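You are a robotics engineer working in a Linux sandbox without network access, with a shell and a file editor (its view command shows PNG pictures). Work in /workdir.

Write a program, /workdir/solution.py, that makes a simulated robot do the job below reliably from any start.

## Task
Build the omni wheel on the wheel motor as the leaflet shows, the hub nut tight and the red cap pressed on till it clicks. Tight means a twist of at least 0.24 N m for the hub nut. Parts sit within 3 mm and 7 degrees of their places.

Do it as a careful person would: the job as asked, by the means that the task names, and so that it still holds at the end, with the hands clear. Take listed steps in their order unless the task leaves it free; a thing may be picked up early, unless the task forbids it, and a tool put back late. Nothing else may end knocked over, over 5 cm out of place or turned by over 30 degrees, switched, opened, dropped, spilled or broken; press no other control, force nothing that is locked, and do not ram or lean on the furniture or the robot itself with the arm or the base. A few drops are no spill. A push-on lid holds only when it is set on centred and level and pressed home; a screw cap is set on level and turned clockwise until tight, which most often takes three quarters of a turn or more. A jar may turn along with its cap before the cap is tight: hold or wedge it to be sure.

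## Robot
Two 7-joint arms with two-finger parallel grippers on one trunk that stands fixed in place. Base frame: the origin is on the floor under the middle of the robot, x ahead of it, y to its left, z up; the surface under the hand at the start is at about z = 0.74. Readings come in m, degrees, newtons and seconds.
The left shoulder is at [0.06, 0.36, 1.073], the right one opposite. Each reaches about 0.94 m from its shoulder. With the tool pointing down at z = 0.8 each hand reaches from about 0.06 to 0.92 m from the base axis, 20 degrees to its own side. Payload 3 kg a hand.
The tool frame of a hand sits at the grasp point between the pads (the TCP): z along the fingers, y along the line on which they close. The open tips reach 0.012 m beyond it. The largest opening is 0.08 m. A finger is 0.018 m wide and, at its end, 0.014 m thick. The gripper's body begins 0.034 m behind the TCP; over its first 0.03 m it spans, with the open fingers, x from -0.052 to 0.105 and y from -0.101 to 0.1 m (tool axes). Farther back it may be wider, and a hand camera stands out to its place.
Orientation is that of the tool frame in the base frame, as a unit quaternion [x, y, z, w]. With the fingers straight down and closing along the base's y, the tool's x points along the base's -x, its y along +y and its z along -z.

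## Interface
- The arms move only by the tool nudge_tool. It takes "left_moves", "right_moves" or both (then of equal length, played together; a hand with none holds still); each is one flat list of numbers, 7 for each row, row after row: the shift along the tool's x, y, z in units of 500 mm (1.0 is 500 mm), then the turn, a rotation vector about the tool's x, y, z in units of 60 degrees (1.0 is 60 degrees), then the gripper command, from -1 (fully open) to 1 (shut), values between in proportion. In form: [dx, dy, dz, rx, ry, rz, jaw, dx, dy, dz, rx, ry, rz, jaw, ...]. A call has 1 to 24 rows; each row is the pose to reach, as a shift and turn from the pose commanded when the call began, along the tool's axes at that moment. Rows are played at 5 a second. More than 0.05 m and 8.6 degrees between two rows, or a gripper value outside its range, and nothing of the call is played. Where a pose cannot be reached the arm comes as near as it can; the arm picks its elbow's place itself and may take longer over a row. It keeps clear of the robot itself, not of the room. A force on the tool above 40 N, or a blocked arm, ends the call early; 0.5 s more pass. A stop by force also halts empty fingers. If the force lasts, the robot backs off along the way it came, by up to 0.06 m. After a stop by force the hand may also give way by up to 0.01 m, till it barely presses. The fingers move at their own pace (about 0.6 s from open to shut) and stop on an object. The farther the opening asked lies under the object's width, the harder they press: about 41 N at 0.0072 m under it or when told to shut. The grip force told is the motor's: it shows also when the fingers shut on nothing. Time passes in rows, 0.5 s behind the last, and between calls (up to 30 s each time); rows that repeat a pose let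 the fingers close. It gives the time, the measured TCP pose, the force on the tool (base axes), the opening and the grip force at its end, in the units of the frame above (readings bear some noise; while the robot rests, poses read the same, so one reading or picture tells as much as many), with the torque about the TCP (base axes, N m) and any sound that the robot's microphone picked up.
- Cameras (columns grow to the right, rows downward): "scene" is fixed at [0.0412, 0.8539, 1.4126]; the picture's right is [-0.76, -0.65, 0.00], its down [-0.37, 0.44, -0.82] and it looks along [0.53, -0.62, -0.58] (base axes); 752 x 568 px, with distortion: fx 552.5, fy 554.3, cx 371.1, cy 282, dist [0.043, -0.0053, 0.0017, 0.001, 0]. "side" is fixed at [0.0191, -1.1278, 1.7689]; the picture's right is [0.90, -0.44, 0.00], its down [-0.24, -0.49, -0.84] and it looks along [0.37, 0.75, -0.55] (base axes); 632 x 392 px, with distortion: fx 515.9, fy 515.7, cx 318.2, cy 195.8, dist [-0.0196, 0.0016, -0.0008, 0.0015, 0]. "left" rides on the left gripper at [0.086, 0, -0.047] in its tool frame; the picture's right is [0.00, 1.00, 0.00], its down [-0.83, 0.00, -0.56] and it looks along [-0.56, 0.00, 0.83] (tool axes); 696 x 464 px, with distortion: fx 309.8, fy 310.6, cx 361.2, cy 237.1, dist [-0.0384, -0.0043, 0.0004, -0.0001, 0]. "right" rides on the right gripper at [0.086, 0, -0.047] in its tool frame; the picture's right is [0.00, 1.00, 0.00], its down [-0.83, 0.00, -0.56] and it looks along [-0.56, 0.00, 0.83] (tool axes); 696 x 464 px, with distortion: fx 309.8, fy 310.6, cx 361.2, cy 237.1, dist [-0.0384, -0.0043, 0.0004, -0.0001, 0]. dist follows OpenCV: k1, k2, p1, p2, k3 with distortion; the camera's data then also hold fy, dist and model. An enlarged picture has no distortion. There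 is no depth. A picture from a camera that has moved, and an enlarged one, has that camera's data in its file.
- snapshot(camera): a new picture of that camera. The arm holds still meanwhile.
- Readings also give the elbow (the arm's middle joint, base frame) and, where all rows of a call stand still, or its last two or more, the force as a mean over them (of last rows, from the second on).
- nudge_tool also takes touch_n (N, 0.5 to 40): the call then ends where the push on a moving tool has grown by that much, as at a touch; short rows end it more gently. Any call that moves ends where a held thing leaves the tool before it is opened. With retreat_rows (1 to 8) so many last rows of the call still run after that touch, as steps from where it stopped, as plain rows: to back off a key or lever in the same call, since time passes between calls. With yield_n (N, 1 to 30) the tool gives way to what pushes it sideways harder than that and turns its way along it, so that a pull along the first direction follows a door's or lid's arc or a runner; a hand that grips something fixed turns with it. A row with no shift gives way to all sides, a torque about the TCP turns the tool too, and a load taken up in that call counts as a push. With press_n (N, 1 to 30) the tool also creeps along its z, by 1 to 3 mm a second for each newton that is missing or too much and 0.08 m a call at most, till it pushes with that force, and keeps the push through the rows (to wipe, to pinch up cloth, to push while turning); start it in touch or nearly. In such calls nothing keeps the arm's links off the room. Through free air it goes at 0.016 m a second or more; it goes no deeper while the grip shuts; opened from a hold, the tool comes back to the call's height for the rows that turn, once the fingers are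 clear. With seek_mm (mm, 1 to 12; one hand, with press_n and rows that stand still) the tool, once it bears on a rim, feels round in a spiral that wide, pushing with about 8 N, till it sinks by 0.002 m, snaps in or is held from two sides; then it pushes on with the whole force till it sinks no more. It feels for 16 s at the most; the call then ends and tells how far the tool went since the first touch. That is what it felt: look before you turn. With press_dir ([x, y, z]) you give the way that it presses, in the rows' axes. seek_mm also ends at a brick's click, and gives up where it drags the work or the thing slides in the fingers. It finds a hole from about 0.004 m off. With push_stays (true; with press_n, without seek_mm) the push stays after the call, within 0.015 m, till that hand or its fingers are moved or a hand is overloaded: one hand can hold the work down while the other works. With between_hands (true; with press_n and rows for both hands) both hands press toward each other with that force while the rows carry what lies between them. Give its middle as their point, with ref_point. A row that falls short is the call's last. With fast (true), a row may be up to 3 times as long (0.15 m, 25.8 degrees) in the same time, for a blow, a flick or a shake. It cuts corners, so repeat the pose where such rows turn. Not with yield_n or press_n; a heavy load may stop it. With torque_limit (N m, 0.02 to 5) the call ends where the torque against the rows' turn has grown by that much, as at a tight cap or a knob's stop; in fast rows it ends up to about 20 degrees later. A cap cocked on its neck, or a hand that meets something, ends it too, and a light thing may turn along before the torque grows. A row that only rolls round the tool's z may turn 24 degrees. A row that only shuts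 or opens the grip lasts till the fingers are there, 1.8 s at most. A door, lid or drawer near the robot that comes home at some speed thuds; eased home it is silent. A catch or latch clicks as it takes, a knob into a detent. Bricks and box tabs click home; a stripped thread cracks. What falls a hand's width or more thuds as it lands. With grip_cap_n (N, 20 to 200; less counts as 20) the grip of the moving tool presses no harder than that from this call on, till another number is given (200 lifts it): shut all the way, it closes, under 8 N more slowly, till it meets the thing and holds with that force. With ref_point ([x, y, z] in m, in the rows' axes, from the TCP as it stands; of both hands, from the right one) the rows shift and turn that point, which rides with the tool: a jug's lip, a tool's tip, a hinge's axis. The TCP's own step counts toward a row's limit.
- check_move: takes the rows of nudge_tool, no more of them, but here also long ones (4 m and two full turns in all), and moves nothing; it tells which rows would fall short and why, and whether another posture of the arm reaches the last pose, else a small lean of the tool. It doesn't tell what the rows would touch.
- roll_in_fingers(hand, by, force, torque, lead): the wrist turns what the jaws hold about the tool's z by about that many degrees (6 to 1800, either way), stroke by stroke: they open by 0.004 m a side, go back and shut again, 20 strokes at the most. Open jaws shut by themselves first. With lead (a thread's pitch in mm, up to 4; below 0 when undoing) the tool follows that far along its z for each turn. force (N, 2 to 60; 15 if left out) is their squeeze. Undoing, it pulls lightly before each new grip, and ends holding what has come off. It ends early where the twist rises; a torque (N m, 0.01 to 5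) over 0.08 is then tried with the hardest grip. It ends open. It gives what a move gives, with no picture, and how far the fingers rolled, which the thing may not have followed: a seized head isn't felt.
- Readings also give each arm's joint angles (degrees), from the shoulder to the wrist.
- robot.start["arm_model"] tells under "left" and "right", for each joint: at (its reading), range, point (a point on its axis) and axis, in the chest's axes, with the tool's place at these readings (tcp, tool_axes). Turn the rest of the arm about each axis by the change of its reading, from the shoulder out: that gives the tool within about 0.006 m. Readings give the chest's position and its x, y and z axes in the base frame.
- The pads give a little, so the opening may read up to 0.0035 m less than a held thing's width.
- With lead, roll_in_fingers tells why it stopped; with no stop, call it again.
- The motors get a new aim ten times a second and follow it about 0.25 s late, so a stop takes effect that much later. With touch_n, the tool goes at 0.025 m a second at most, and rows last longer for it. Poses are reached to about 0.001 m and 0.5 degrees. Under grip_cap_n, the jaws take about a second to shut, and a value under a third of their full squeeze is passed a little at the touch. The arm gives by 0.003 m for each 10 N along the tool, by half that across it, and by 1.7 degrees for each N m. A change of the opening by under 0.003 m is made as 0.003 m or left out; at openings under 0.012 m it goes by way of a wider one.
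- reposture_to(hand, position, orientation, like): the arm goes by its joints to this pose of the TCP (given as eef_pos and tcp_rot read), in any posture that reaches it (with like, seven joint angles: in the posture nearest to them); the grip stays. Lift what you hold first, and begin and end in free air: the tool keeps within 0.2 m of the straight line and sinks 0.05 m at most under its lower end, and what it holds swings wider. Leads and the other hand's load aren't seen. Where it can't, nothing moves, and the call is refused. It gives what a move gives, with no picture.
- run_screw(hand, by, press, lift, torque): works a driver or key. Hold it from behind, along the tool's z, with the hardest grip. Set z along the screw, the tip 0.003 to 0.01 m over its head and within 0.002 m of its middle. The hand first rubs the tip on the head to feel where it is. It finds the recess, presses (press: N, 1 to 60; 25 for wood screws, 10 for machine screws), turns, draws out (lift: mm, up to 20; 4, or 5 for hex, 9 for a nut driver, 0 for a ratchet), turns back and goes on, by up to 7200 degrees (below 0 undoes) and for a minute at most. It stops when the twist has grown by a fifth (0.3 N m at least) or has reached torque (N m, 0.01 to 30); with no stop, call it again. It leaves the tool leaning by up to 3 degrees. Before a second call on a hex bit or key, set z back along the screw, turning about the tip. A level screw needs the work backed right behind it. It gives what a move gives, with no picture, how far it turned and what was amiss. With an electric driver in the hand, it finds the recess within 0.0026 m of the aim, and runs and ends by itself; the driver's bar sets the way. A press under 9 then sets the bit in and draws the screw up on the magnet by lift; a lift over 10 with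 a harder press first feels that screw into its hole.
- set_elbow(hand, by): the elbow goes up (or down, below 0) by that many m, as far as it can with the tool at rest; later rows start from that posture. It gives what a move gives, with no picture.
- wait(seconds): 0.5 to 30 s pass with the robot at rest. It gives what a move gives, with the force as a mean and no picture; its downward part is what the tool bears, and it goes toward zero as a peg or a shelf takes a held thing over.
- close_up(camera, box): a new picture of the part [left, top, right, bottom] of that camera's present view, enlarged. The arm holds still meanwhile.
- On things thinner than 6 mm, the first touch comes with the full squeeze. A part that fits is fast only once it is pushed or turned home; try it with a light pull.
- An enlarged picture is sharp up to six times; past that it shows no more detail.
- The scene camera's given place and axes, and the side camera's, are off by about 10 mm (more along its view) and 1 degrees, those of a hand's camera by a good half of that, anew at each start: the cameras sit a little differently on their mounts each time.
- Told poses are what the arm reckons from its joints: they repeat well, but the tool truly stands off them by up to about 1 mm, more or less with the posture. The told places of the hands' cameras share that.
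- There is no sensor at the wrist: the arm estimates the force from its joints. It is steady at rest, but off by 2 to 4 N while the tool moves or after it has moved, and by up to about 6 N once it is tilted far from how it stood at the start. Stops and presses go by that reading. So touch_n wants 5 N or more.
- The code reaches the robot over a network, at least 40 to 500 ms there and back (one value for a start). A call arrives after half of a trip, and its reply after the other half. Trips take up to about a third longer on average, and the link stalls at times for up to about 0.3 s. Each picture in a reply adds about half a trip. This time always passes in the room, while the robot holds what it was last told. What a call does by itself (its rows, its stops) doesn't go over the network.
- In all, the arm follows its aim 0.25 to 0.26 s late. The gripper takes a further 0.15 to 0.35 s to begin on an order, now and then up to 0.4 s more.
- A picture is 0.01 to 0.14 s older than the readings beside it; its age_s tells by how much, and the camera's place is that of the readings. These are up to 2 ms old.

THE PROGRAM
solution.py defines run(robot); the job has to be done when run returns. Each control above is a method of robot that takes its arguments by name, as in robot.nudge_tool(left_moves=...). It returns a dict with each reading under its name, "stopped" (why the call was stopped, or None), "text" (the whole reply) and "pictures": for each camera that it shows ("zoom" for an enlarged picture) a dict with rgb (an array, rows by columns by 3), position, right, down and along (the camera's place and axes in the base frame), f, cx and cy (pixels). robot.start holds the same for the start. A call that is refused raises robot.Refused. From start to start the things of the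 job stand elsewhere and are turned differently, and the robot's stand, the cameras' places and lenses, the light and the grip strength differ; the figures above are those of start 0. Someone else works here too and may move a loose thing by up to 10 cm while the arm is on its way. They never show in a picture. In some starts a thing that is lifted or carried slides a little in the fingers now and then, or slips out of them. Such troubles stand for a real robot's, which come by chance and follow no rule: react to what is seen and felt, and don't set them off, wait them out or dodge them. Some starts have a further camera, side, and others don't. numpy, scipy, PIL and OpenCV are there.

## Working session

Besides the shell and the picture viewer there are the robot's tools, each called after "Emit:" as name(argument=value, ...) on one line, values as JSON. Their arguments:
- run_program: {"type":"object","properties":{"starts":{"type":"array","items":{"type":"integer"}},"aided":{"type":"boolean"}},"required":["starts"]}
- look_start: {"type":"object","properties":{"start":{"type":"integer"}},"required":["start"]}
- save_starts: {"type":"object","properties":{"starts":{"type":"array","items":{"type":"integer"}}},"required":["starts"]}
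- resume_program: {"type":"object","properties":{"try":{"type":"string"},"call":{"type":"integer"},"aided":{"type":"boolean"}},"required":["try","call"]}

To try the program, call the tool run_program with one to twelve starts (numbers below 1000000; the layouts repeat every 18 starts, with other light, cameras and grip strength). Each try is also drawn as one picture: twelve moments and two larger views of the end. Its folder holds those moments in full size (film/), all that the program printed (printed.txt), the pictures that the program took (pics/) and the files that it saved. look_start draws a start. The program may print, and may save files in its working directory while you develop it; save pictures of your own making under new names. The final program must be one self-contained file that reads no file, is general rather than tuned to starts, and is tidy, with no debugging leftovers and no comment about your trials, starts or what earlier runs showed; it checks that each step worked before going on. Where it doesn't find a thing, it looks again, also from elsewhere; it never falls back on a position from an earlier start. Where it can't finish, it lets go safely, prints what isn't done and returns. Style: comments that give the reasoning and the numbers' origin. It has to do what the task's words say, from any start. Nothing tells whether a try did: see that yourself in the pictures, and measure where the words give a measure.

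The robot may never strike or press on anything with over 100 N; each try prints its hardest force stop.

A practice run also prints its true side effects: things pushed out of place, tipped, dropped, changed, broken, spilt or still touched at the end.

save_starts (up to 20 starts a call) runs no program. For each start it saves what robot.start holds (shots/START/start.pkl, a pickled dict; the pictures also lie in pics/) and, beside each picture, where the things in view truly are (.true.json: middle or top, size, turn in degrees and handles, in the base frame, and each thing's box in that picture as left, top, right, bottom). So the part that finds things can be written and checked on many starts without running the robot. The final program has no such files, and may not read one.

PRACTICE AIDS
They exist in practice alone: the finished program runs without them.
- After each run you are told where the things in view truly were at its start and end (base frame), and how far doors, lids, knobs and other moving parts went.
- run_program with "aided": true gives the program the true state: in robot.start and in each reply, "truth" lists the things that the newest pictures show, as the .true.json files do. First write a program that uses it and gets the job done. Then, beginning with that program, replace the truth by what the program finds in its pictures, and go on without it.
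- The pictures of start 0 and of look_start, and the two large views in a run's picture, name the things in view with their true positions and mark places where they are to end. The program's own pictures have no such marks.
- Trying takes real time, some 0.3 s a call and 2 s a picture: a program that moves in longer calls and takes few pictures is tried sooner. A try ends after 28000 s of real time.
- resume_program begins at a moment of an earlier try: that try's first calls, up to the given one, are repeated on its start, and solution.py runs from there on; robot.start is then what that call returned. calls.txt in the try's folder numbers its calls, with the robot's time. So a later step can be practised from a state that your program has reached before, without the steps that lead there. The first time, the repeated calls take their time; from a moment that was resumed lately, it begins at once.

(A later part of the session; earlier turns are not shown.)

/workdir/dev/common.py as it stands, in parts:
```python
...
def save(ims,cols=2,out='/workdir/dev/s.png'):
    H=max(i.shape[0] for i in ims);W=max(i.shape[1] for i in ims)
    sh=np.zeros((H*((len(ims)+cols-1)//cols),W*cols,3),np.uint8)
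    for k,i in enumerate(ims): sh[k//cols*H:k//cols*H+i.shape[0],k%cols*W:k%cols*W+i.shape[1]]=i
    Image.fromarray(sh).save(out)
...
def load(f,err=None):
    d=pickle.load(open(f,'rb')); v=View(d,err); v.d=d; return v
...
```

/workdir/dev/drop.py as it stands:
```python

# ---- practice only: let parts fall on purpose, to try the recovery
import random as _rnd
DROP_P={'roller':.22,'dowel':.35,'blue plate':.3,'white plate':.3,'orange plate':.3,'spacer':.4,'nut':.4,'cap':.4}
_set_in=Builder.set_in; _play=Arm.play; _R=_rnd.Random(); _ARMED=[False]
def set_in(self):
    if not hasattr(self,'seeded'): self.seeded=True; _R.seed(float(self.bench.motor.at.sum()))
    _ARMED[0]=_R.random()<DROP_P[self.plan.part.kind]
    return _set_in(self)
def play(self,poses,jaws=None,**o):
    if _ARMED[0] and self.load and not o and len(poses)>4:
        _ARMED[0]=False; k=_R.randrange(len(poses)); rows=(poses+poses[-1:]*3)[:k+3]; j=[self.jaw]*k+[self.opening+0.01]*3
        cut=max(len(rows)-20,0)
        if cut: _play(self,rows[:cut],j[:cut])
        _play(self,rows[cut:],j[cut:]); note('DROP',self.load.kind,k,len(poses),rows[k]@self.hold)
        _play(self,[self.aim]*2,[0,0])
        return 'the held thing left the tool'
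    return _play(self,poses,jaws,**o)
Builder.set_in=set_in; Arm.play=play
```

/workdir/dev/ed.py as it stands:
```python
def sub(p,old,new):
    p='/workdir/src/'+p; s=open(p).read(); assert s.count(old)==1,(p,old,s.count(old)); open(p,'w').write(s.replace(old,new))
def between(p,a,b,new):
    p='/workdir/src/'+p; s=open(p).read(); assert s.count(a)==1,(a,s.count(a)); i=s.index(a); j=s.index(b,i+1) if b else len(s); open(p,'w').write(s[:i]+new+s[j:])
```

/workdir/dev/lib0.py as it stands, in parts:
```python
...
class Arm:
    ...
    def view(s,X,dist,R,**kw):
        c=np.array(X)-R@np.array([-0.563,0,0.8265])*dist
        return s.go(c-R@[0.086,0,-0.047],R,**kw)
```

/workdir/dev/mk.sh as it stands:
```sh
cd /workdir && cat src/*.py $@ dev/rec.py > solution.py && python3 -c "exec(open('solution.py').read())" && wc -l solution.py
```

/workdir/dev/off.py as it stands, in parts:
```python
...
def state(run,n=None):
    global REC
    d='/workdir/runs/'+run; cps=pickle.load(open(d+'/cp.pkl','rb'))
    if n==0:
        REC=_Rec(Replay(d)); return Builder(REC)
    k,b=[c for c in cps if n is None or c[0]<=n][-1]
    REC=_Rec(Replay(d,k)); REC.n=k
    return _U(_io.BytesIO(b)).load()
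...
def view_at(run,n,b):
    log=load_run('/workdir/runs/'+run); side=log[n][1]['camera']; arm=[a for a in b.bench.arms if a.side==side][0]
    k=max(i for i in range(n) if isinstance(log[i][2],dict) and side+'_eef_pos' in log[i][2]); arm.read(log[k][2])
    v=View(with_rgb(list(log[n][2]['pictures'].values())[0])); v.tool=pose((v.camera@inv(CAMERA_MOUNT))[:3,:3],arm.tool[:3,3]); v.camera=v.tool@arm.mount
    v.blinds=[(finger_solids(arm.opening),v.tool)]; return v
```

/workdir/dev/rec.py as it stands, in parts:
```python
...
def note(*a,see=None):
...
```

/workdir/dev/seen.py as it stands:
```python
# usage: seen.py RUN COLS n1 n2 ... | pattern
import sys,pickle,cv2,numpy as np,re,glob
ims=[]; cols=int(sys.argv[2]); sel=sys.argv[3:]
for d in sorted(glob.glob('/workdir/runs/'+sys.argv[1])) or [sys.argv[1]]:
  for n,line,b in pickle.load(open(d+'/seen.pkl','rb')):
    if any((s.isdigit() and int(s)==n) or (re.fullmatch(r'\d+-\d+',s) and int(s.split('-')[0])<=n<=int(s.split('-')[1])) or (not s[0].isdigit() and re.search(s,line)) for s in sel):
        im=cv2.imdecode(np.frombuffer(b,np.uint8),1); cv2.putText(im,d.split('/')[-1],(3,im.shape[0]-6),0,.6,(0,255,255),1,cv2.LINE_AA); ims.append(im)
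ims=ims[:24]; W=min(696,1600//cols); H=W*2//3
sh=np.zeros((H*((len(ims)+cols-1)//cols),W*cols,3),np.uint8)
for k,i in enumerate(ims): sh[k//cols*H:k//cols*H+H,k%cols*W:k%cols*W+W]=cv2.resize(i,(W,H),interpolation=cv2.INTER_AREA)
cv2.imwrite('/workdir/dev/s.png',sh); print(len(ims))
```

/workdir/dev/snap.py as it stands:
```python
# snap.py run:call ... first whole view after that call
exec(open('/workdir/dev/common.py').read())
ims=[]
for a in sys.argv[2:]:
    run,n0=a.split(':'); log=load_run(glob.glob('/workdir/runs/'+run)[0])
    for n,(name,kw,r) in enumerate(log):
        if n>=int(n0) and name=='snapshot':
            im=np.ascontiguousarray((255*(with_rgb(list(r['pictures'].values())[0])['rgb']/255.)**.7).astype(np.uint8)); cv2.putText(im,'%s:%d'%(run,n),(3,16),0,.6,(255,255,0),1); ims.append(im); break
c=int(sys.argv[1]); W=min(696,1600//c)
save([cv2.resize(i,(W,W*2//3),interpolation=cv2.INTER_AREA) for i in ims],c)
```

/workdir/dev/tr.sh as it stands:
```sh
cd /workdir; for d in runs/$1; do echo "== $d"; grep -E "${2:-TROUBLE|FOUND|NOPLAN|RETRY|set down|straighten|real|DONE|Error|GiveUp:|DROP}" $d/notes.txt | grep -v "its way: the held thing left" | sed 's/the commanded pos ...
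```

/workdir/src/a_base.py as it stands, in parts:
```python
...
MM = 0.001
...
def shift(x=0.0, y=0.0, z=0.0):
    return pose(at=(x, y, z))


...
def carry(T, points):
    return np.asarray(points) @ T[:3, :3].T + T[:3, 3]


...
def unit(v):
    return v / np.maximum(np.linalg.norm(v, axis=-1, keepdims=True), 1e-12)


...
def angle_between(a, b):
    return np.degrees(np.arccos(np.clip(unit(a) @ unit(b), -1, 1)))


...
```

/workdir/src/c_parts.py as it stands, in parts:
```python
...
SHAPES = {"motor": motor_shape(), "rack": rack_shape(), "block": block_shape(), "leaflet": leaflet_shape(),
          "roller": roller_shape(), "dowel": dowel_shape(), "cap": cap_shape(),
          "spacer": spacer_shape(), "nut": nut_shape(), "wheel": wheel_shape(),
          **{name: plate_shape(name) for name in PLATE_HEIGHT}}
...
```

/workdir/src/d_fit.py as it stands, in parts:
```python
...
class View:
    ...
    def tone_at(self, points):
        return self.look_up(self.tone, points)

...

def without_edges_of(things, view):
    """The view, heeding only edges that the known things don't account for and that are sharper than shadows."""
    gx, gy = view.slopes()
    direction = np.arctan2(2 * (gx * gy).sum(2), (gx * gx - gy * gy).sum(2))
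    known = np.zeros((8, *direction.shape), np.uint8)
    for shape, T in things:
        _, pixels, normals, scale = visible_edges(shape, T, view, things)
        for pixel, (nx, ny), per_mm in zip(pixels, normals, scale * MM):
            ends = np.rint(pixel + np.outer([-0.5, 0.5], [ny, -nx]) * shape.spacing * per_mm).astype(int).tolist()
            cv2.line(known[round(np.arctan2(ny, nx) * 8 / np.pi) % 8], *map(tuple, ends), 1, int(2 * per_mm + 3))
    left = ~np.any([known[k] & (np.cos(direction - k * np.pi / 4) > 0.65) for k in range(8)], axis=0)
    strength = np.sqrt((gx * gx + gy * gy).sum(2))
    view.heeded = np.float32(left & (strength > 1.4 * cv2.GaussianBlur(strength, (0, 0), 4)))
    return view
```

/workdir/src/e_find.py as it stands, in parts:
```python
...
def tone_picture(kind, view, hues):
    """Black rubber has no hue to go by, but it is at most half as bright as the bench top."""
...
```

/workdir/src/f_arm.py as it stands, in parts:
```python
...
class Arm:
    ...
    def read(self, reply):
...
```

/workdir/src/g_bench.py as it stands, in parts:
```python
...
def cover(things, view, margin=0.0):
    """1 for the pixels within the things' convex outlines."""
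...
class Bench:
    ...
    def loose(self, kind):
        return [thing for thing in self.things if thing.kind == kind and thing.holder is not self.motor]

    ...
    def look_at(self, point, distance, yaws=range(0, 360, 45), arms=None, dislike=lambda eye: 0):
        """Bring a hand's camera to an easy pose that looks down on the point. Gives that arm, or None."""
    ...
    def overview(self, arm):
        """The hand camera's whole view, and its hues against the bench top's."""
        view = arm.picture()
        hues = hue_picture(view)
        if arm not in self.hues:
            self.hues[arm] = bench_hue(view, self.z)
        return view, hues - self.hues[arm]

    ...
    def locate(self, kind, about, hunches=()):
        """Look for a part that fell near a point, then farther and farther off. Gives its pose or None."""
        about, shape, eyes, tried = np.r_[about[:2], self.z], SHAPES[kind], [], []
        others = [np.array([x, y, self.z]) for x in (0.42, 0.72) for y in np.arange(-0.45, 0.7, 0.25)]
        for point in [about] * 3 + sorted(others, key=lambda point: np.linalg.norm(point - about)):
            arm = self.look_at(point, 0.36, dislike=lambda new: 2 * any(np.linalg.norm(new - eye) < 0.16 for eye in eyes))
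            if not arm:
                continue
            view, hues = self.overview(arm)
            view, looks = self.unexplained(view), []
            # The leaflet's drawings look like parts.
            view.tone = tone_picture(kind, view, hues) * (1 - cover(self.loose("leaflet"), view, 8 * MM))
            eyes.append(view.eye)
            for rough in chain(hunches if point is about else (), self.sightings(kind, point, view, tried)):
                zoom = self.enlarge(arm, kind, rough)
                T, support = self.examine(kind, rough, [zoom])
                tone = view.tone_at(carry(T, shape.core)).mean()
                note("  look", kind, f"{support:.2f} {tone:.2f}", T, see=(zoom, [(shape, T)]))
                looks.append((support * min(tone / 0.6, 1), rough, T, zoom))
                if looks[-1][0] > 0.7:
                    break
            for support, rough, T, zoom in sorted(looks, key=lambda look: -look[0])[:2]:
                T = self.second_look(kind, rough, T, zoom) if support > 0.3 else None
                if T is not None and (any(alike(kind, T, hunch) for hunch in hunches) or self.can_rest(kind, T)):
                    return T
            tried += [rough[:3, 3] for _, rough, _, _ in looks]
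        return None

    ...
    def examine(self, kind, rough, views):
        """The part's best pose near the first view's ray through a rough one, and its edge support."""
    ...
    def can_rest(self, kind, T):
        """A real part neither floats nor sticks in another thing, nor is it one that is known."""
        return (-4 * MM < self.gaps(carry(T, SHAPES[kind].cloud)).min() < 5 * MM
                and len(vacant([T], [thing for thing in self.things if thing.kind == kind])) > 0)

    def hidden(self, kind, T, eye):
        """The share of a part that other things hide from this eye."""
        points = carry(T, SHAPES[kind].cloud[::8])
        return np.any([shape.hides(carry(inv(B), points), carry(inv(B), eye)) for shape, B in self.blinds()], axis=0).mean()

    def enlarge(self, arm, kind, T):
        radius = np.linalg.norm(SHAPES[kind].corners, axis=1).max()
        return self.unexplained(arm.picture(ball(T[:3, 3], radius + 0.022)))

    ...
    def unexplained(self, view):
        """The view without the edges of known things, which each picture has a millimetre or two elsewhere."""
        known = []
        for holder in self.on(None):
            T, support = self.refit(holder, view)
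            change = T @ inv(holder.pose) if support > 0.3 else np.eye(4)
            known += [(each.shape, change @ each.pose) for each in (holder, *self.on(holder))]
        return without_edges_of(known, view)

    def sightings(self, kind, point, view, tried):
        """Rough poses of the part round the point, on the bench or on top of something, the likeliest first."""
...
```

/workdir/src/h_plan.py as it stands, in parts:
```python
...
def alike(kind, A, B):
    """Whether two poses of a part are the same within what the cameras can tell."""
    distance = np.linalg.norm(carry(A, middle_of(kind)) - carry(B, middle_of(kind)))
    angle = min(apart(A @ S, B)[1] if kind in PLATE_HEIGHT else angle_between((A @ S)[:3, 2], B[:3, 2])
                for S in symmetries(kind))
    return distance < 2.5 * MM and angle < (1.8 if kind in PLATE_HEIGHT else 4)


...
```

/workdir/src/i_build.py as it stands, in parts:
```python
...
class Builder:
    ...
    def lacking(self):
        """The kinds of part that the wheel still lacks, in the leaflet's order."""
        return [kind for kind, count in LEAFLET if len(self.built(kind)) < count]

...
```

View /workdir/dev/s.png

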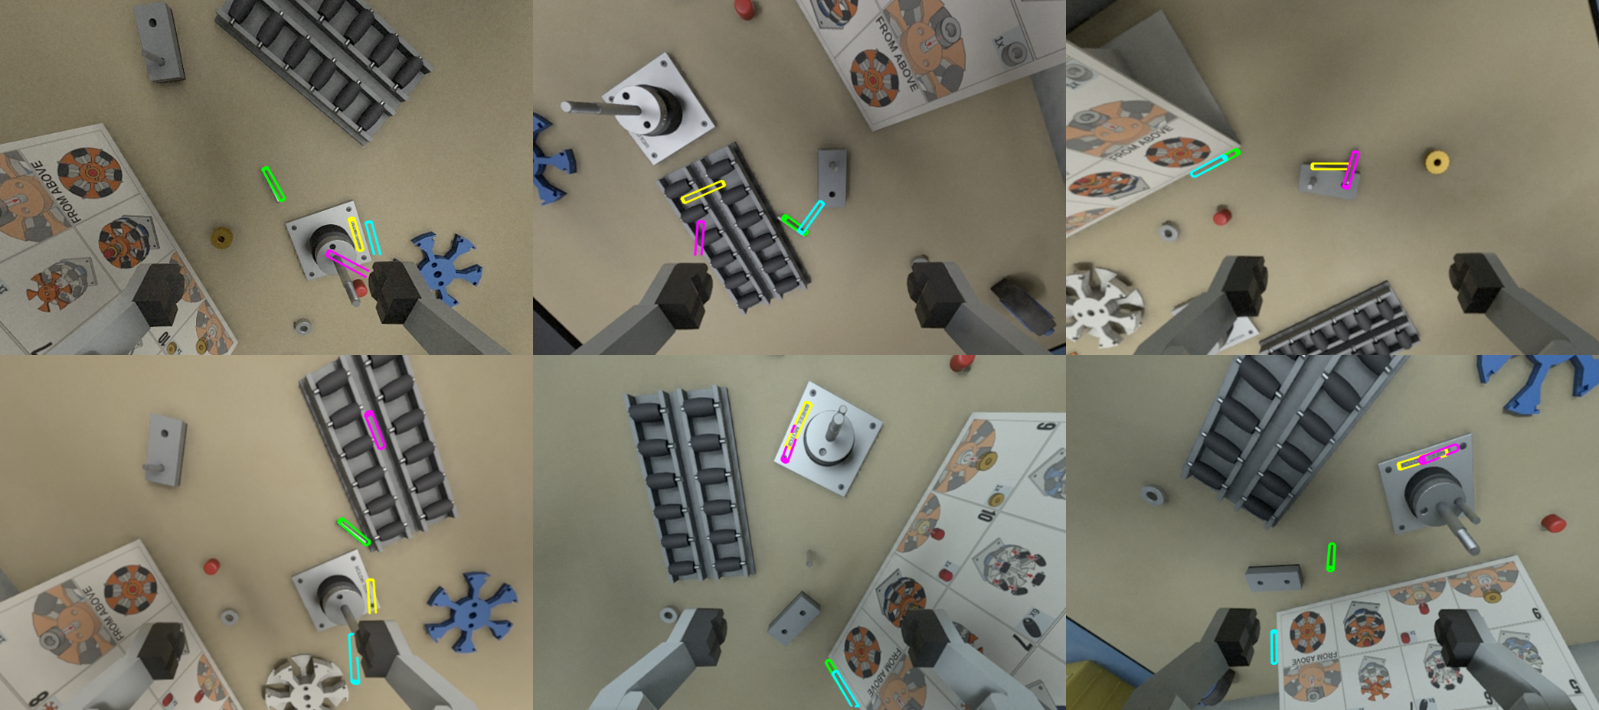

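```bash
cd /workdir; cat > /tmp/e.py <<'EOF'
exec(open('/workdir/dev/ed.py').read())
sub('g_bench.py','''            # The leaflet's drawings look like parts.
            view.tone = tone_picture(kind, view, hues) * (1 - cover(self.loose("leaflet"), view, 8 * MM))
''','''            view.tone = tone_picture(kind, view, hues)
''')
sub('g_bench.py','''        return without_edges_of(known, view)
''','''        # The leaflet is left out whole, as its drawings look like parts.
        view.heeded = other_edges(known, view) * (1 - cover(self.loose("leaflet"), view, 8 * MM))
        return view
''')
sub('d_fit.py','def without_edges_of(things, view):','def other_edges(things, view):')
sub('d_fit.py','''"""The view, heeding only edges that the known things don't account for and that are sharper than shadows."""''','''"""1 for the pixels with edges that the known things don't account for and that are sharper than shadows."""''')
sub('d_fit.py','''    view.heeded = np.float32(left & (strength > 1.4 * cv2.GaussianBlur(strength, (0, 0), 4)))
    return view
''','''    return np.float32(left & (strength > SHARP * cv2.GaussianBlur(strength, (0, 0), 4)))
''')
EOF
python3 /tmp/e.py; cat > /tmp/t3.py <<'EOF'
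exec(open('/workdir/dev/off.py').read())
import re
C=[('018_start13',374,1),('018_start14',93,1),('018_start14',120,1),('018_start15',194,1),('018_start15',377,1),('018_start15',487,1),('018_start15',689,1),('018_start16',60,1),('018_start17',54,1),('018_start16',76,0),('018_start8',236,0),('018_start12',131,0),('021_start26',115,0),('021_start26',128,0),('021_start26',118,0)]
for run,k2,true in C[int(sys.argv[1])::2]:
    d='/workdir/runs/'+run; L=open(d+'/notes.txt').read().split('\n'); looks=[]
    for i,l in enumerate(L):
        m=re.match(r'(\d+) \d+s   (look|second) (\D*) ([\d.]+) .*?\[(.*?)\]',l)
        if not m: continue
        p=np.array(m[5].split(),float)/1e3
        if m[2]=='look': looks.append((int(m[1]),p)); continue
        if int(m[1])!=k2: continue
        n,q=min(looks[-7:],key=lambda x:np.linalg.norm((x[1]-p)[:2]))
        b=state(run,n); kind=m[3]; bench=b.bench
        bench.things=[t for t in bench.things if not (t.kind==kind and t.holder is None)]
        out=[]
        for SHARP in (0,1.0,1.2,1.4):
            vs=[bench.unexplained(view_at(run,k,b)) for k in (n,int(m[1]))]
            s1=bench.examine(kind,shift(*p),vs[:1])[1]; T,s=bench.examine(kind,shift(*p),vs); out.append('%.2f %.2f%s'%(s1,s,' x'[not bench.can_rest(kind,T)]))
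        print(true,run[:3]+run[9:],m[1],kind,'|'.join(out))
EOF
(python3 /tmp/t3.py 0 & python3 /tmp/t3.py 1; wait) | sort
```

```text
0 01812 131 dowel 0.32 0.50 |0.32 0.48 |0.33 0.44 |0.29 0.31 
0 01816 76 dowel 0.01 0.01 |0.01 0.01 |0.01 0.01 |0.01 0.01 
0 0188 236 dowel 0.30 0.20 |0.30 0.18 |0.35 0.11 |0.16 0.02 
0 02126 115 dowel 0.34 0.75 |0.33 0.25 |0.31 0.20 |0.23 0.20x
0 02126 118 dowel 0.38 0.32 |0.33 0.35 |0.35 0.30 |0.35 0.31 
0 02126 128 dowel 0.48 0.24 |0.41 0.22 |0.31 0.19 |0.10 0.07 
1 01813 374 roller 0.45 0.68 |0.45 0.65 |0.45 0.62 |0.44 0.58 
1 01814 120 dowel 0.78 0.75 |0.73 0.72 |0.65 0.61 |0.37 0.51 
1 01814 93 dowel 0.79 0.70 |0.74 0.70 |0.70 0.68 |0.66 0.65 
1 01815 194 roller 0.49 0.54 |0.48 0.52 |0.47 0.48 |0.43 0.46 
1 01815 377 roller 0.28 0.39x|0.20 0.39x|0.15 0.35x|0.11 0.32x
1 01815 487 roller 0.74 0.66 |0.70 0.61 |0.72 0.57 |0.69 0.52 
1 01815 689 nut 0.77 0.52 |0.76 0.51 |0.77 0.49 |0.75 0.42 
1 01816 60 dowel 0.36 0.43x|0.30 0.42x|0.39 0.42x|0.26 0.43x
1 01817 54 dowel 0.78 0.47 |0.75 0.56 |0.67 0.53 |0.68 0.48 
```

```bash
cd /workdir; sed -i 's/strength > SHARP \* cv2/strength > cv2/' src/d_fit.py; python3 dev/seen.py 018_start12 4 131; cp dev/s.png /tmp/a.png; python3 dev/seen.py 018_start15 4 377; cp dev/s.png /tmp/b.png;  python3 dev/seen.py 018_start16 4 54-60; python3 -c "
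from PIL import Image
a,b,c=[Image.open(f) for f in ('/tmp/a.png','/tmp/b.png','dev/s.png')]
c.paste(a.crop((0,0,400,266)),(800,266)); c.paste(b.crop((0,0,400,266)),(1200,266)); c.save('dev/s.png')"
```

```text
1
1
5
```

View /workdir/dev/s.png

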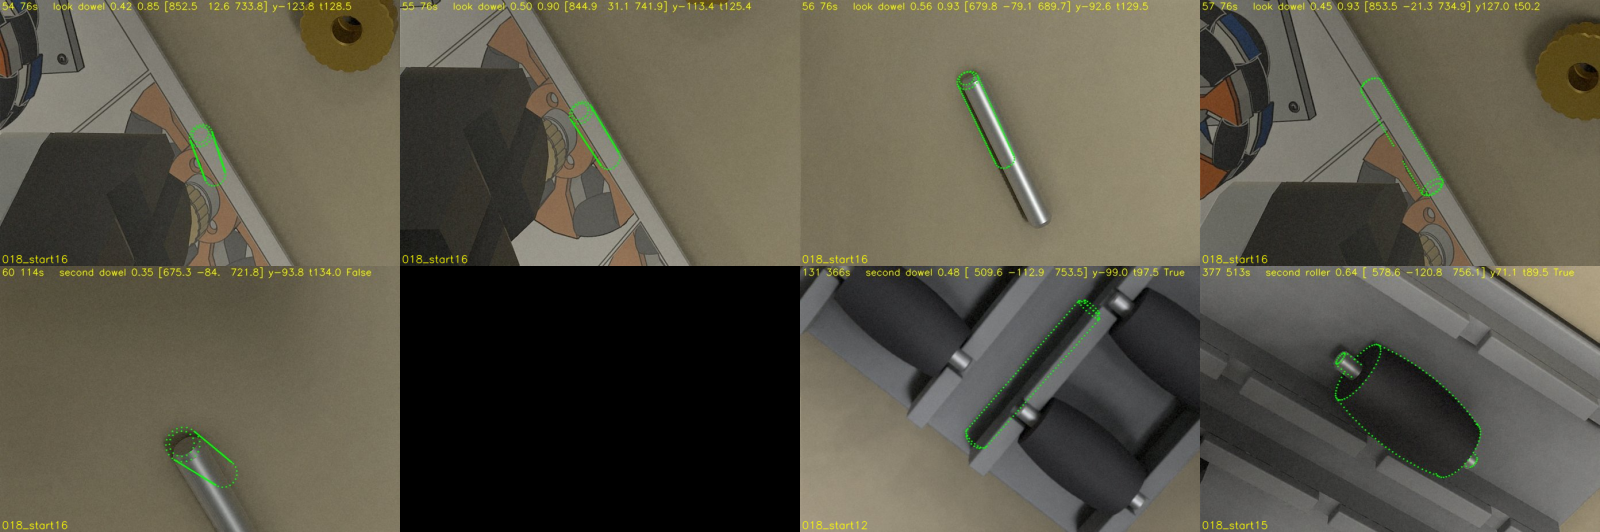

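```bash
cd /workdir; cat > /tmp/e.py <<'EOF'
exec(open('/workdir/dev/ed.py').read())
between('g_bench.py','    def locate(','    def examine','''    def locate(self, kind, about, hunches=()):
        """Look for a part that fell near a point, then farther and farther off. Gives its pose or None."""
        about, eyes, tried, best = np.r_[about[:2], self.z], [], [], (None, 0.0)
        others = [np.array([x, y, self.z]) for x in (0.42, 0.72) for y in np.arange(-0.45, 0.7, 0.25)]
        for count, point in enumerate([about] * 3 + sorted(others, key=lambda point: np.linalg.norm(point - about))):
            arm = self.look_at(point, 0.36, dislike=lambda new: 2 * any(np.linalg.norm(new - eye) < 0.16 for eye in eyes))
            if not arm:
                continue
            eyes.append((arm.tool @ arm.mount)[:3, 3])
            # A rail and its shadow can mimic a dowel's two straight lines, so a fair match waits for a better one.
            enough = 0.38 if kind != "dowel" else 0.55 if count < 4 else 0.45
            for _, T, zoom in self.first_looks(arm, kind, point, hunches if point is about else (), tried)[:2]:
                T, support = self.second_look(kind, T, zoom)
                if support > best[1] and (any(alike(kind, T, hunch) for hunch in hunches) or self.can_rest(kind, T)):
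                    best = T, support
                if best[1] > enough:
                    break
            if best[1] > enough:
                return best[0]
        return None

    def first_looks(self, arm, kind, point, hunches, tried):
        """Enlarge what might be the part. Gives (merit, pose, picture) of the fair matches, the best first."""
        view, hues = self.overview(arm)
        view, looks = self.unexplained(view), []
        view.tone = tone_picture(kind, view, hues)
        for rough in chain(hunches, self.sightings(kind, point, view, list(tried))):
            tried.append(rough[:3, 3])
            zoom = self.enlarge(arm, kind, rough)
            T, support = self.examine(kind, rough, [zoom])
            tone = view.tone_at(carry(T, SHAPES[kind].core)).mean()
            note("  look", kind, f"{support:.2f} {tone:.2f}", T, see=(zoom, [(SHAPES[kind], T)]))
            ray = unit(T[:3, 3] - zoom.eye)  # along it, the rough pose is as good as the fit
            looks.append((support * min(tone / 0.6, 1), shift(*ray * (ray @ (rough - T)[:3, 3]) / 2) @ T, zoom))
            if looks[-1][0] > 0.7:
                break
        return sorted((look for look in looks if look[0] > 0.3), key=lambda look: -look[0])

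    def second_look(self, kind, T, first):
        """A picture from another side gives the depth and sorts out chance likenesses. Gives pose and support."""
        arm = self.look_at(T[:3, 3], 0.26, dislike=lambda eye: (
            2 * (angle_between(T[:3, 3] - eye, T[:3, 3] - first.eye) < 20) + 3 * self.hidden(kind, T, eye)))
        if not arm:
            return T, 0.0
        second = self.enlarge(arm, kind, T)
        T, support = self.examine(kind, T, [first, second])
        note("  second", kind, f"{support:.2f}", T, self.can_rest(kind, T), see=(second, [(SHAPES[kind], T)]))
        return T, support

''')
EOF
python3 /tmp/e.py; cat > dev/only_dowel.py <<'EOF'
LEAFLET=LEAFLET[:1]; DROP_P['dowel']=0.55
Builder.clear_round_motor=lambda self:None
Builder.undone=lambda self:self.lacking()
EOF
sh dev/mk.sh dev/drop.py dev/only_dowel.py
```

```text
2169 solution.py
```

Emit:
run_program(starts=[32,33,34,35,36,38])

```text
start 32: the program ran to its end; ended at 151 s after 80 calls; force stops 0; side effects: none; picture: runs/022_start32/film.png
truly, at the start (base frame, m): blue star plate middle [0.481, 0.317, 0.746], turned -112.0 degrees; white star plate middle [0.785, 0.345, 0.751], turned 73.0 degrees; orange star plate middle [0.748, 0.528, 0.747], turned 89.0 degrees; rubber roller middle [0.492, 0.122, 0.759], turned 2.0 degrees; rubber roller middle [0.494, 0.08, 0.759], turned 2.0 degrees; rubber roller middle [0.495, 0.038, 0.759], turned 2.0 degrees; rubber roller middle [0.496, -0.004, 0.759], turned 2.0 degrees; rubber roller middle [0.498, -0.046, 0.759], turned 2.0 degrees; rubber roller middle [0.499, -0.088, 0.759], turned 2.0 degrees; rubber roller middle [0.56, 0.124, 0.759], turned 2.0 degrees; rubber roller middle [0.562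, 0.082, 0.759], turned 2.0 degrees; rubber roller middle [0.563, 0.04, 0.759], turned 2.0 degrees; rubber roller middle [0.564, -0.002, 0.759], turned 2.0 degrees; rubber roller middle [0.566, -0.044, 0.759], turned 2.0 degrees; rubber roller middle [0.567, -0.086, 0.759], turned 2.0 degrees; drive dowel middle [0.811, -0.088, 0.772], turned -128.0 degrees
truly, at the end (base frame, m): blue star plate middle [0.481, 0.317, 0.746], turned -112.0 degrees; white star plate middle [0.785, 0.345, 0.751], turned 73.0 degrees; orange star plate middle [0.748, 0.528, 0.747], turned 89.0 degrees; rubber roller middle [0.492, 0.122, 0.759], turned 2.0 degrees; rubber roller middle [0.494, 0.08, 0.759], turned 2.0 degrees; rubber roller middle [0.495, 0.038, 0.759], turned 2.0 degrees; rubber roller middle [0.496, -0.004, 0.759], turned 2.0 degrees; rubber roller middle [0.498, -0.046, 0.759], turned 2.0 degrees; rubber roller middle [0.499, -0.088, 0.759], turned 2.0 degrees; rubber roller middle [0.56, 0.124, 0.759], turned 2.0 degrees; rubber roller middle [0.562, 0.082, 0.759], turned 2.0 degrees; rubber roller middle [0.563, 0.04, 0.759], turned 2.0 degrees; rubber roller middle [0.564, -0.002, 0.759], turned 2.0 degrees; rubber roller middle [0.566, -0.044, 0.759], turned 2.0 degrees; rubber roller middle [0.567, -0.086, 0.759], turned 2.0 degrees; drive dowel middle [0.665, 0.209, 0.81], turned -152.0 degrees
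The wheel is built, the nut is tight and the cap has clicked.

start 33: the program ran to its end; ended at 409 s after 152 calls; force stops 0; side effects: none; picture: runs/022_start33/film.png
truly, at the start (base frame, m): blue star plate middle [0.495, 0.245, 0.746], turned 116.0 degrees; white star plate middle [0.495, 0.531, 0.751], turned -14.0 degrees; orange star plate middle [0.682, 0.418, 0.747], turned -7.0 degrees; rubber roller middle [0.579, -0.08, 0.759], turned -12.0 degrees; rubber roller middle [0.571, -0.122, 0.759], turned -12.0 degrees; rubber roller middle [0.562, -0.163, 0.759], turned -12.0 degrees; rubber roller middle [0.554, -0.204, 0.759], turned -12.0 degrees; rubber roller middle [0.545, -0.245, 0.759], turned -12.0 degrees; rubber roller middle [0.537, -0.286, 0.759], turned -12.0 degrees; rubber roller middle [0.646, -0.094, 0.759], turned -12.0 degrees; rubber roller middle [0.637, -0.135, 0.759], turned -12.0 degrees; rubber roller middle [0.629, -0.176, 0.759], turned -12.0 degrees; rubber roller middle [0.62, -0.218, 0.759], turned -12.0 degrees; rubber roller middle [0.612, -0.259, 0.759], turned -12.0 degrees; rubber roller middle [0.603, -0.3, 0.759], turned -12.0 degrees; drive dowel middle [0.733, -0.219, 0.772], turned -83.0 degrees
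truly, at the end (base frame, m): blue star plate middle [0.495, 0.245, 0.746], turned 116.0 degrees; white star plate middle [0.495, 0.531, 0.751], turned -14.0 degrees; orange star plate middle [0.682, 0.418, 0.747], turned -7.0 degrees; rubber roller middle [0.579, -0.08, 0.759], turned -12.0 degrees; rubber roller middle [0.571, -0.122, 0.759], turned -12.0 degrees; rubber roller middle [0.562, -0.163, 0.759], turned -12.0 degrees; rubber roller middle [0.554, -0.204, 0.759], turned -12.0 degrees; rubber roller middle [0.545, -0.245, 0.759], turned -12.0 degrees; rubber roller middle [0.537, -0.286, 0.759], turned -12.0 degrees; rubber roller middle [0.646, -0.094, 0.759], turned -12.0 degrees; rubber roller middle [0.637, -0.135, 0.759], turned -12.0 degrees; rubber roller middle [0.629, -0.176, 0.759], turned -12.0 degrees; rubber roller middle [0.62, -0.218, 0.759], turned -12.0 degrees; rubber roller middle [0.612, -0.259, 0.759], turned -12.0 degrees; rubber roller middle [0.603, -0.3, 0.759], turned -12.0 degrees; drive dowel middle [0.733, -0.219, 0.772], turned -83.0 degrees
Giving up: no hand can get at the dowel.
Not done: dowel

start 34: the program ran to its end; ended at 360 s after 149 calls; force stops 0; side effects: none; picture: runs/022_start34/film.png
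truly, at the start (base frame, m): blue star plate middle [0.468, 0.152, 0.746], turned -85.0 degrees; white star plate middle [0.414, 0.436, 0.751], turned 164.0 degrees; orange star plate middle [0.772, 0.307, 0.747], turned -21.0 degrees; rubber roller middle [0.452, -0.162, 0.759], turned 32.0 degrees; rubber roller middle [0.475, -0.198, 0.759], turned 32.0 degrees; rubber roller middle [0.497, -0.233, 0.759], turned 32.0 degrees; rubber roller middle [0.519, -0.269, 0.759], turned 32.0 degrees; rubber roller middle [0.541, -0.305, 0.759], turned 32.0 degrees; rubber roller middle [0.563, -0.34, 0.759], turned 32.0 degrees; rubber roller middle [0.51, -0.126, 0.759], turned 32.0 degrees; rubber roller middle [0.532, -0.162, 0.759], turned 32.0 degrees; rubber roller middle [0.554, -0.197, 0.759], turned 32.0 degrees; rubber roller middle [0.577, -0.233, 0.759], turned 32.0 degrees; rubber roller middle [0.599, -0.269, 0.759], turned 32.0 degrees; rubber roller middle [0.621, -0.304, 0.759], turned 32.0 degrees; drive dowel middle [0.741, -0.282, 0.772], turned -103.0 degrees
truly, at the end (base frame, m): blue star plate middle [0.468, 0.152, 0.746], turned -85.0 degrees; white star plate middle [0.414, 0.436, 0.751], turned 164.0 degrees; orange star plate middle [0.772, 0.307, 0.747], turned -21.0 degrees; rubber roller middle [0.452, -0.162, 0.759], turned 32.0 degrees; rubber roller middle [0.475, -0.198, 0.759], turned 32.0 degrees; rubber roller middle [0.497, -0.233, 0.759], turned 32.0 degrees; rubber roller middle [0.519, -0.269, 0.759], turned 32.0 degrees; rubber roller middle [0.541, -0.305, 0.759], turned 32.0 degrees; rubber roller middle [0.563, -0.34, 0.759], turned 32.0 degrees; rubber roller middle [0.51, -0.126, 0.759], turned 32.0 degrees;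 rubber roller middle [0.532, -0.162, 0.759], turned 32.0 degrees; rubber roller middle [0.554, -0.197, 0.759], turned 32.0 degrees; rubber roller middle [0.577, -0.233, 0.759], turned 32.0 degrees; rubber roller middle [0.599, -0.269, 0.759], turned 32.0 degrees; rubber roller middle [0.621, -0.304, 0.759], turned 32.0 degrees; drive dowel middle [0.615, 0.021, 0.81], turned -101.0 degrees
The wheel is built, the nut is tight and the cap has clicked.

start 35: the program ran to its end; ended at 323 s after 147 calls; force stops 0; side effects: none; picture: runs/022_start35/film.png
truly, at the start (base frame, m): blue star plate middle [0.352, 0.238, 0.746], turned -33.0 degrees; white star plate middle [0.391, 0.55, 0.751], turned 142.0 degrees; orange star plate middle [0.666, 0.448, 0.747], turned -6.0 degrees; rubber roller middle [0.529, 0.088, 0.759], turned -5.0 degrees; rubber roller middle [0.525, 0.047, 0.759], turned -5.0 degrees; rubber roller middle [0.521, 0.005, 0.759], turned -5.0 degrees; rubber roller middle [0.518, -0.037, 0.759], turned -5.0 degrees; rubber roller middle [0.514, -0.079, 0.759], turned -5.0 degrees; rubber roller middle [0.51, -0.121, 0.759], turned -5.0 degrees; rubber roller middle [0.597, 0.082, 0.759], turned -5.0 degrees; rubber roller middle [0.593, 0.041, 0.759], turned -5.0 degrees; rubber roller middle [0.589, -0.001, 0.759], turned -5.0 degrees; rubber roller middle [0.585, -0.043, 0.759], turned -5.0 degrees; rubber roller middle [0.582, -0.085, 0.759], turned -5.0 degrees; rubber roller middle [0.578, -0.127, 0.759], turned -5.0 degrees; drive dowel middle [0.736, 0.009, 0.772], turned -119.0 degrees
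truly, at the end (base frame, m): blue star plate middle [0.352, 0.238, 0.746], turned -33.0 degrees; white star plate middle [0.391, 0.55, 0.751], turned 142.0 degrees; orange star plate middle [0.666, 0.448, 0.747], turned -6.0 degrees; rubber roller middle [0.529, 0.088, 0.759], turned -5.0 degrees; rubber roller middle [0.525, 0.047, 0.759], turned -5.0 degrees; rubber roller middle [0.521, 0.005, 0.759], turned -5.0 degrees; rubber roller middle [0.518, -0.037, 0.759], turned -5.0 degrees; rubber roller middle [0.514, -0.079, 0.759], turned -5.0 degrees; rubber roller middle [0.51, -0.121, 0.759], turned -5.0 degrees; rubber roller middle [0.597, 0.082, 0.759], turned -5.0 degrees; rubber roller middle [0.593, 0.041, 0.759], turned -5.0 degrees; rubber roller middle [0.589, -0.001, 0.759], turned -5.0 degrees; rubber roller middle [0.585, -0.043, 0.759], turned -5.0 degrees; rubber roller middle [0.582, -0.085, 0.759], turned -5.0 degrees; rubber roller middle [0.578, -0.127, 0.759], turned -5.0 degrees; drive dowel middle [0.794, 0.167, 0.744], turned -176.0 degrees
Giving up: no hand can get at the dowel.
Not done: dowel

start 36: the program ran to its end; ended at 159 s after 85 calls; force stops 0; side effects: none; picture: runs/022_start36/film.png
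truly, at the start (base frame, m): blue star plate middle [0.691, 0.386, 0.746], turned 96.0 degrees; white star plate middle [0.584, 0.601, 0.751], turned -107.0 degrees; orange star plate middle [0.882, 0.511, 0.747], turned -74.0 degrees; rubber roller middle [0.514, 0.022, 0.759], turned 18.0 degrees; rubber roller middle [0.527, -0.018, 0.759], turned 18.0 degrees; rubber roller middle [0.539, -0.058, 0.759], turned 18.0 degrees; rubber roller middle [0.552, -0.098, 0.759], turned 18.0 degrees; rubber roller middle [0.565, -0.138, 0.759], turned 18.0 degrees; rubber roller middle [0.578, -0.178, 0.759], turned 18.0 degrees; rubber roller middle [0.579, 0.043, 0.759], turned 18.0 degrees; rubber roller middle [0.591, 0.003, 0.759], turned 18.0 degrees; rubber roller middle [0.604, -0.037, 0.759], turned 18.0 degrees; rubber roller middle [0.617, -0.077, 0.759], turned 18.0 degrees; rubber roller middle [0.63, -0.117, 0.759], turned 18.0 degrees; rubber roller middle [0.643, -0.157, 0.759], turned 18.0 degrees; drive dowel middle [0.818, -0.004, 0.772], turned -89.0 degrees
truly, at the end (base frame, m): blue star plate middle [0.691, 0.386, 0.746], turned 96.0 degrees; white star plate middle [0.584, 0.601, 0.751], turned -107.0 degrees; orange star plate middle [0.882, 0.511, 0.747], turned -74.0 degrees; rubber roller middle [0.514, 0.022, 0.759], turned 18.0 degrees; rubber roller middle [0.527, -0.018, 0.759], turned 18.0 degrees; rubber roller middle [0.539, -0.058, 0.759], turned 18.0 degrees; rubber roller middle [0.552, -0.098, 0.759], turned 18.0 degrees; rubber roller middle [0.565, -0.138, 0.759], turned 18.0 degrees; rubber roller middle [0.578, -0.178, 0.759], turned 18.0 degrees; rubber roller middle [0.579, 0.043, 0.759], turned 18.0 degrees; rubber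 roller middle [0.591, 0.003, 0.759], turned 18.0 degrees; rubber roller middle [0.604, -0.037, 0.759], turned 18.0 degrees; rubber roller middle [0.617, -0.077, 0.759], turned 18.0 degrees; rubber roller middle [0.63, -0.117, 0.759], turned 18.0 degrees; rubber roller middle [0.643, -0.157, 0.759], turned 18.0 degrees; drive dowel middle [0.715, 0.171, 0.81], turned -16.0 degrees
The wheel is built, the nut is tight and the cap has clicked.

start 38: the program ran to its end; ended at 212 s after 115 calls; force stops 0; side effects: none; picture: runs/022_start38/film.png
truly, at the start (base frame, m): blue star plate middle [0.517, 0.227, 0.746], turned 90.0 degrees; white star plate middle [0.557, 0.484, 0.751], turned -107.0 degrees; orange star plate middle [0.767, 0.384, 0.747], turned -74.0 degrees; rubber roller middle [0.507, -0.005, 0.759], turned 4.0 degrees; rubber roller middle [0.51, -0.047, 0.759], turned 4.0 degrees; rubber roller middle [0.513, -0.088, 0.759], turned 4.0 degrees; rubber roller middle [0.516, -0.13, 0.759], turned 4.0 degrees; rubber roller middle [0.518, -0.172, 0.759], turned 4.0 degrees; rubber roller middle [0.521, -0.214, 0.759], turned 4.0 degrees; rubber roller middle [0.575, 0.0, 0.759], turned 4.0 degrees; rubber roller middle [0.578, -0.042, 0.759], turned 4.0 degrees; rubber roller middle [0.58, -0.084, 0.759], turned 4.0 degrees; rubber roller middle [0.583, -0.126, 0.759], turned 4.0 degrees; rubber roller middle [0.586, -0.167, 0.759], turned 4.0 degrees; rubber roller middle [0.589, -0.209, 0.759], turned 4.0 degrees; drive dowel middle [0.716, -0.111, 0.772], turned -95.0 degrees
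truly, at the end (base frame, m): blue star plate middle [0.517, 0.227, 0.746], turned 90.0 degrees; white star plate middle [0.557, 0.484, 0.751], turned -107.0 degrees; orange star plate middle [0.767, 0.384, 0.747], turned -74.0 degrees; rubber roller middle [0.507, -0.005, 0.759], turned 4.0 degrees; rubber roller middle [0.51, -0.047, 0.759], turned 4.0 degrees; rubber roller middle [0.513, -0.088, 0.759], turned 4.0 degrees; rubber roller middle [0.516, -0.13, 0.759], turned 4.0 degrees; rubber roller middle [0.518, -0.172, 0.759], turned 4.0 degrees; rubber roller middle [0.521, -0.214, 0.759], turned 4.0 degrees; rubber roller middle [0.575, 0.0, 0.759], turned 4.0 degrees; rubber roller middle [0.578, -0.042, 0.759], turned 4.0 degrees; rubber roller middle [0.58, -0.084, 0.759], turned 4.0 degrees; rubber roller middle [0.583, -0.126, 0.759], turned 4.0 degrees; rubber roller middle [0.586, -0.167, 0.759], turned 4.0 degrees; rubber roller middle [0.589, -0.209, 0.759], turned 4.0 degrees; drive dowel middle [0.665, 0.121, 0.81], turned -45.0 degrees
Giving up: no hand can get at the dowel.
Not done: dowel
```

```bash
cd /workdir; sh dev/tr.sh '022*' 'TROUBLE|FOUND|RETRY|set down|real|DONE|Error|GiveUp:|DROP'
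```

```text
== runs/022_start32
80  DONE
80  real 125 cpu 18
== runs/022_start33
45  DROP dowel 2 22 [ 738. -262.9 853.3] y81.9 t0.1
115  FOUND dowel [ 586.4 -179.6 747. ] y-101.3 t91.3 None
119  TROUBLE no hand can get at the dowel
147  GiveUp: no hand can get at the dowel
152  real 613 cpu 294
== runs/022_start34
46  DROP dowel 12 22 [ 667.9 -116.7 931.8] y47.0 t0.4
77  FOUND dowel [ 664.6 -115.5 768.8] y-59.5 t1.0 None
89  DROP dowel 13 14 [615.3 59.1 840.7] y120.0 t0.0
107  FOUND dowel [615.3 59.1 808.7] y90.0 t0.0 motor
120  DROP dowel 17 21 [615.3 21.1 931.7] y-60.0 t0.0
148  FOUND dowel [615.3 21.1 808.7] y90.0 t0.0 motor
149  DONE
149  real 526 cpu 219
== runs/022_start35
66  DROP dowel 11 20 [657.2 100.4 929.7] y60.4 t0.1
111  FOUND dowel [752.2 -8.2 743.7] y60.9 t89.1 None
114  TROUBLE no hand can get at the dowel
142  GiveUp: no hand can get at the dowel
147  real 490 cpu 198
== runs/022_start36
68  DROP dowel 18 19 [715.4 208.5 842.2] y-59.9 t0.1
84  FOUND dowel [715.4 208.5 810.2] y90.1 t0.1 motor
85  DONE
85  real 255 cpu 74
== runs/022_start38
66  DROP dowel 4 47 [ 708.1 -129.2 812.2] y-179.2 t7.2
78  FOUND dowel [620.4 -92.2 743.8] y88.7 t89.4 None
82  TROUBLE no hand can get at the dowel
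110  GiveUp: no hand can get at the dowel
115  real 276 cpu 74
```

```bash
cd /workdir; for s in 33 35 38 34; do grep -E "  second" runs/022_start$s/notes.txt | cut -c1-100; echo; done; python3 - <<'EOF'
import pickle
for s in (33,35,38):
    log=pickle.load(open(f'/workdir/runs/022_start{s}/log.pkl','rb')); print(s,[i for i,l in enumerate(log) if l[0]=='snapshot' and i>44])
EOF
```

```text
60 125s   second dowel 0.29 [ 601.1 -148.2  748.2] y78.5 t89.9 True
63 131s   second dowel 0.20 [ 592.1 -189.2  757.8] y-102.0 t113.6 True
75 188s   second dowel 0.48 [ 594.9 -142.1  746.7] y78.8 t89.6 True
78 195s   second dowel 0.44 [ 674.8 -105.4  746.3] y78.8 t87.7 True
89 246s   second dowel 0.54 [ 747.8 -263.9  773.2] y174.3 t20.7 False
92 254s   second dowel 0.54 [ 586.4 -179.6  747. ] y-101.3 t91.3 True
100 298s   second dowel 0.77 [ 737.9 -264.2  772.4] y71.9 t0.2 False
103 303s   second dowel 0.33 [ 768.4 -247.3  760.5] y-82.9 t90.9 False
115 351s   second dowel 0.35 [ 610.5 -101.7  743.3] y-101.1 t91.3 True

81 154s   second dowel 0.28 [550.2  24.2 743. ] y-97.2 t104.4 False
84 162s   second dowel 0.32 [626.  195.6 744.4] y90.1 t89.7 True
96 214s   second dowel 0.26 [525.5  -7.  782.1] y36.0 t51.1 True
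99 221s   second dowel 0.34 [624.2 218.5 766.2] y90.1 t89.7 False
111 273s   second dowel 0.56 [752.2  -8.2 743.7] y60.9 t89.1 True

78 153s   second dowel 0.67 [620.4 -92.2 743.8] y88.7 t89.4 True

61 111s   second dowel 0.35 [672.2   8.4 772.3] y-90.0 t90.0 False
70 161s   second dowel 0.36 [644.4  52.1 750.5] y-55.7 t130.9 False
77 197s   second dowel 0.86 [ 664.6 -115.5  768.8] y-59.5 t1.0 True
100 234s   second dowel 0.66 [614.7  59.4 812.8] y135.9 t0.1 False
107 246s   second dowel 0.75 [615.1  58.9 810.5] y13.1 t0.4 False
137 327s   second dowel 0.71 [615.   20.6 811.4] y107.8 t0.3 False
141 338s   second dowel 0.16 [ 536.8 -155.6  773.3] y-153.6 t113.6 True
148 352s   second dowel 0.69 [614.9  20.9 810.7] y-50.5 t0.1 False

33 [51, 66, 81, 95, 106, 119, 126, 133, 140, 147]
35 [72, 87, 102, 114, 121, 128, 135, 142]
38 [73, 82, 89, 96, 103, 110]
```

```bash
cd /workdir; python3 dev/snap.py 3 022_start33:51 022_start33:66 022_start33:81 022_start35:72 022_start35:87 022_start35:102 022_start38:73; cp dev/s.png /tmp/a.png; python3 dev/seen.py 022_start33 3 92; cp dev/s.png /tmp/b.png; python3 dev/seen.py 022_start35 3 111; python3 -c "
from PIL import Image
a,b,c=[Image.open(f) for f in ('/tmp/a.png','/tmp/b.png','dev/s.png')]
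w,h=a.size[0]//3,a.size[1]//3
a.paste(b.crop((0,0,w,h)),(w,2*h)); a.paste(c.crop((0,0,w,h)),(2*w,2*h)); a.save('dev/s.png')"
```

```text
1
1
```

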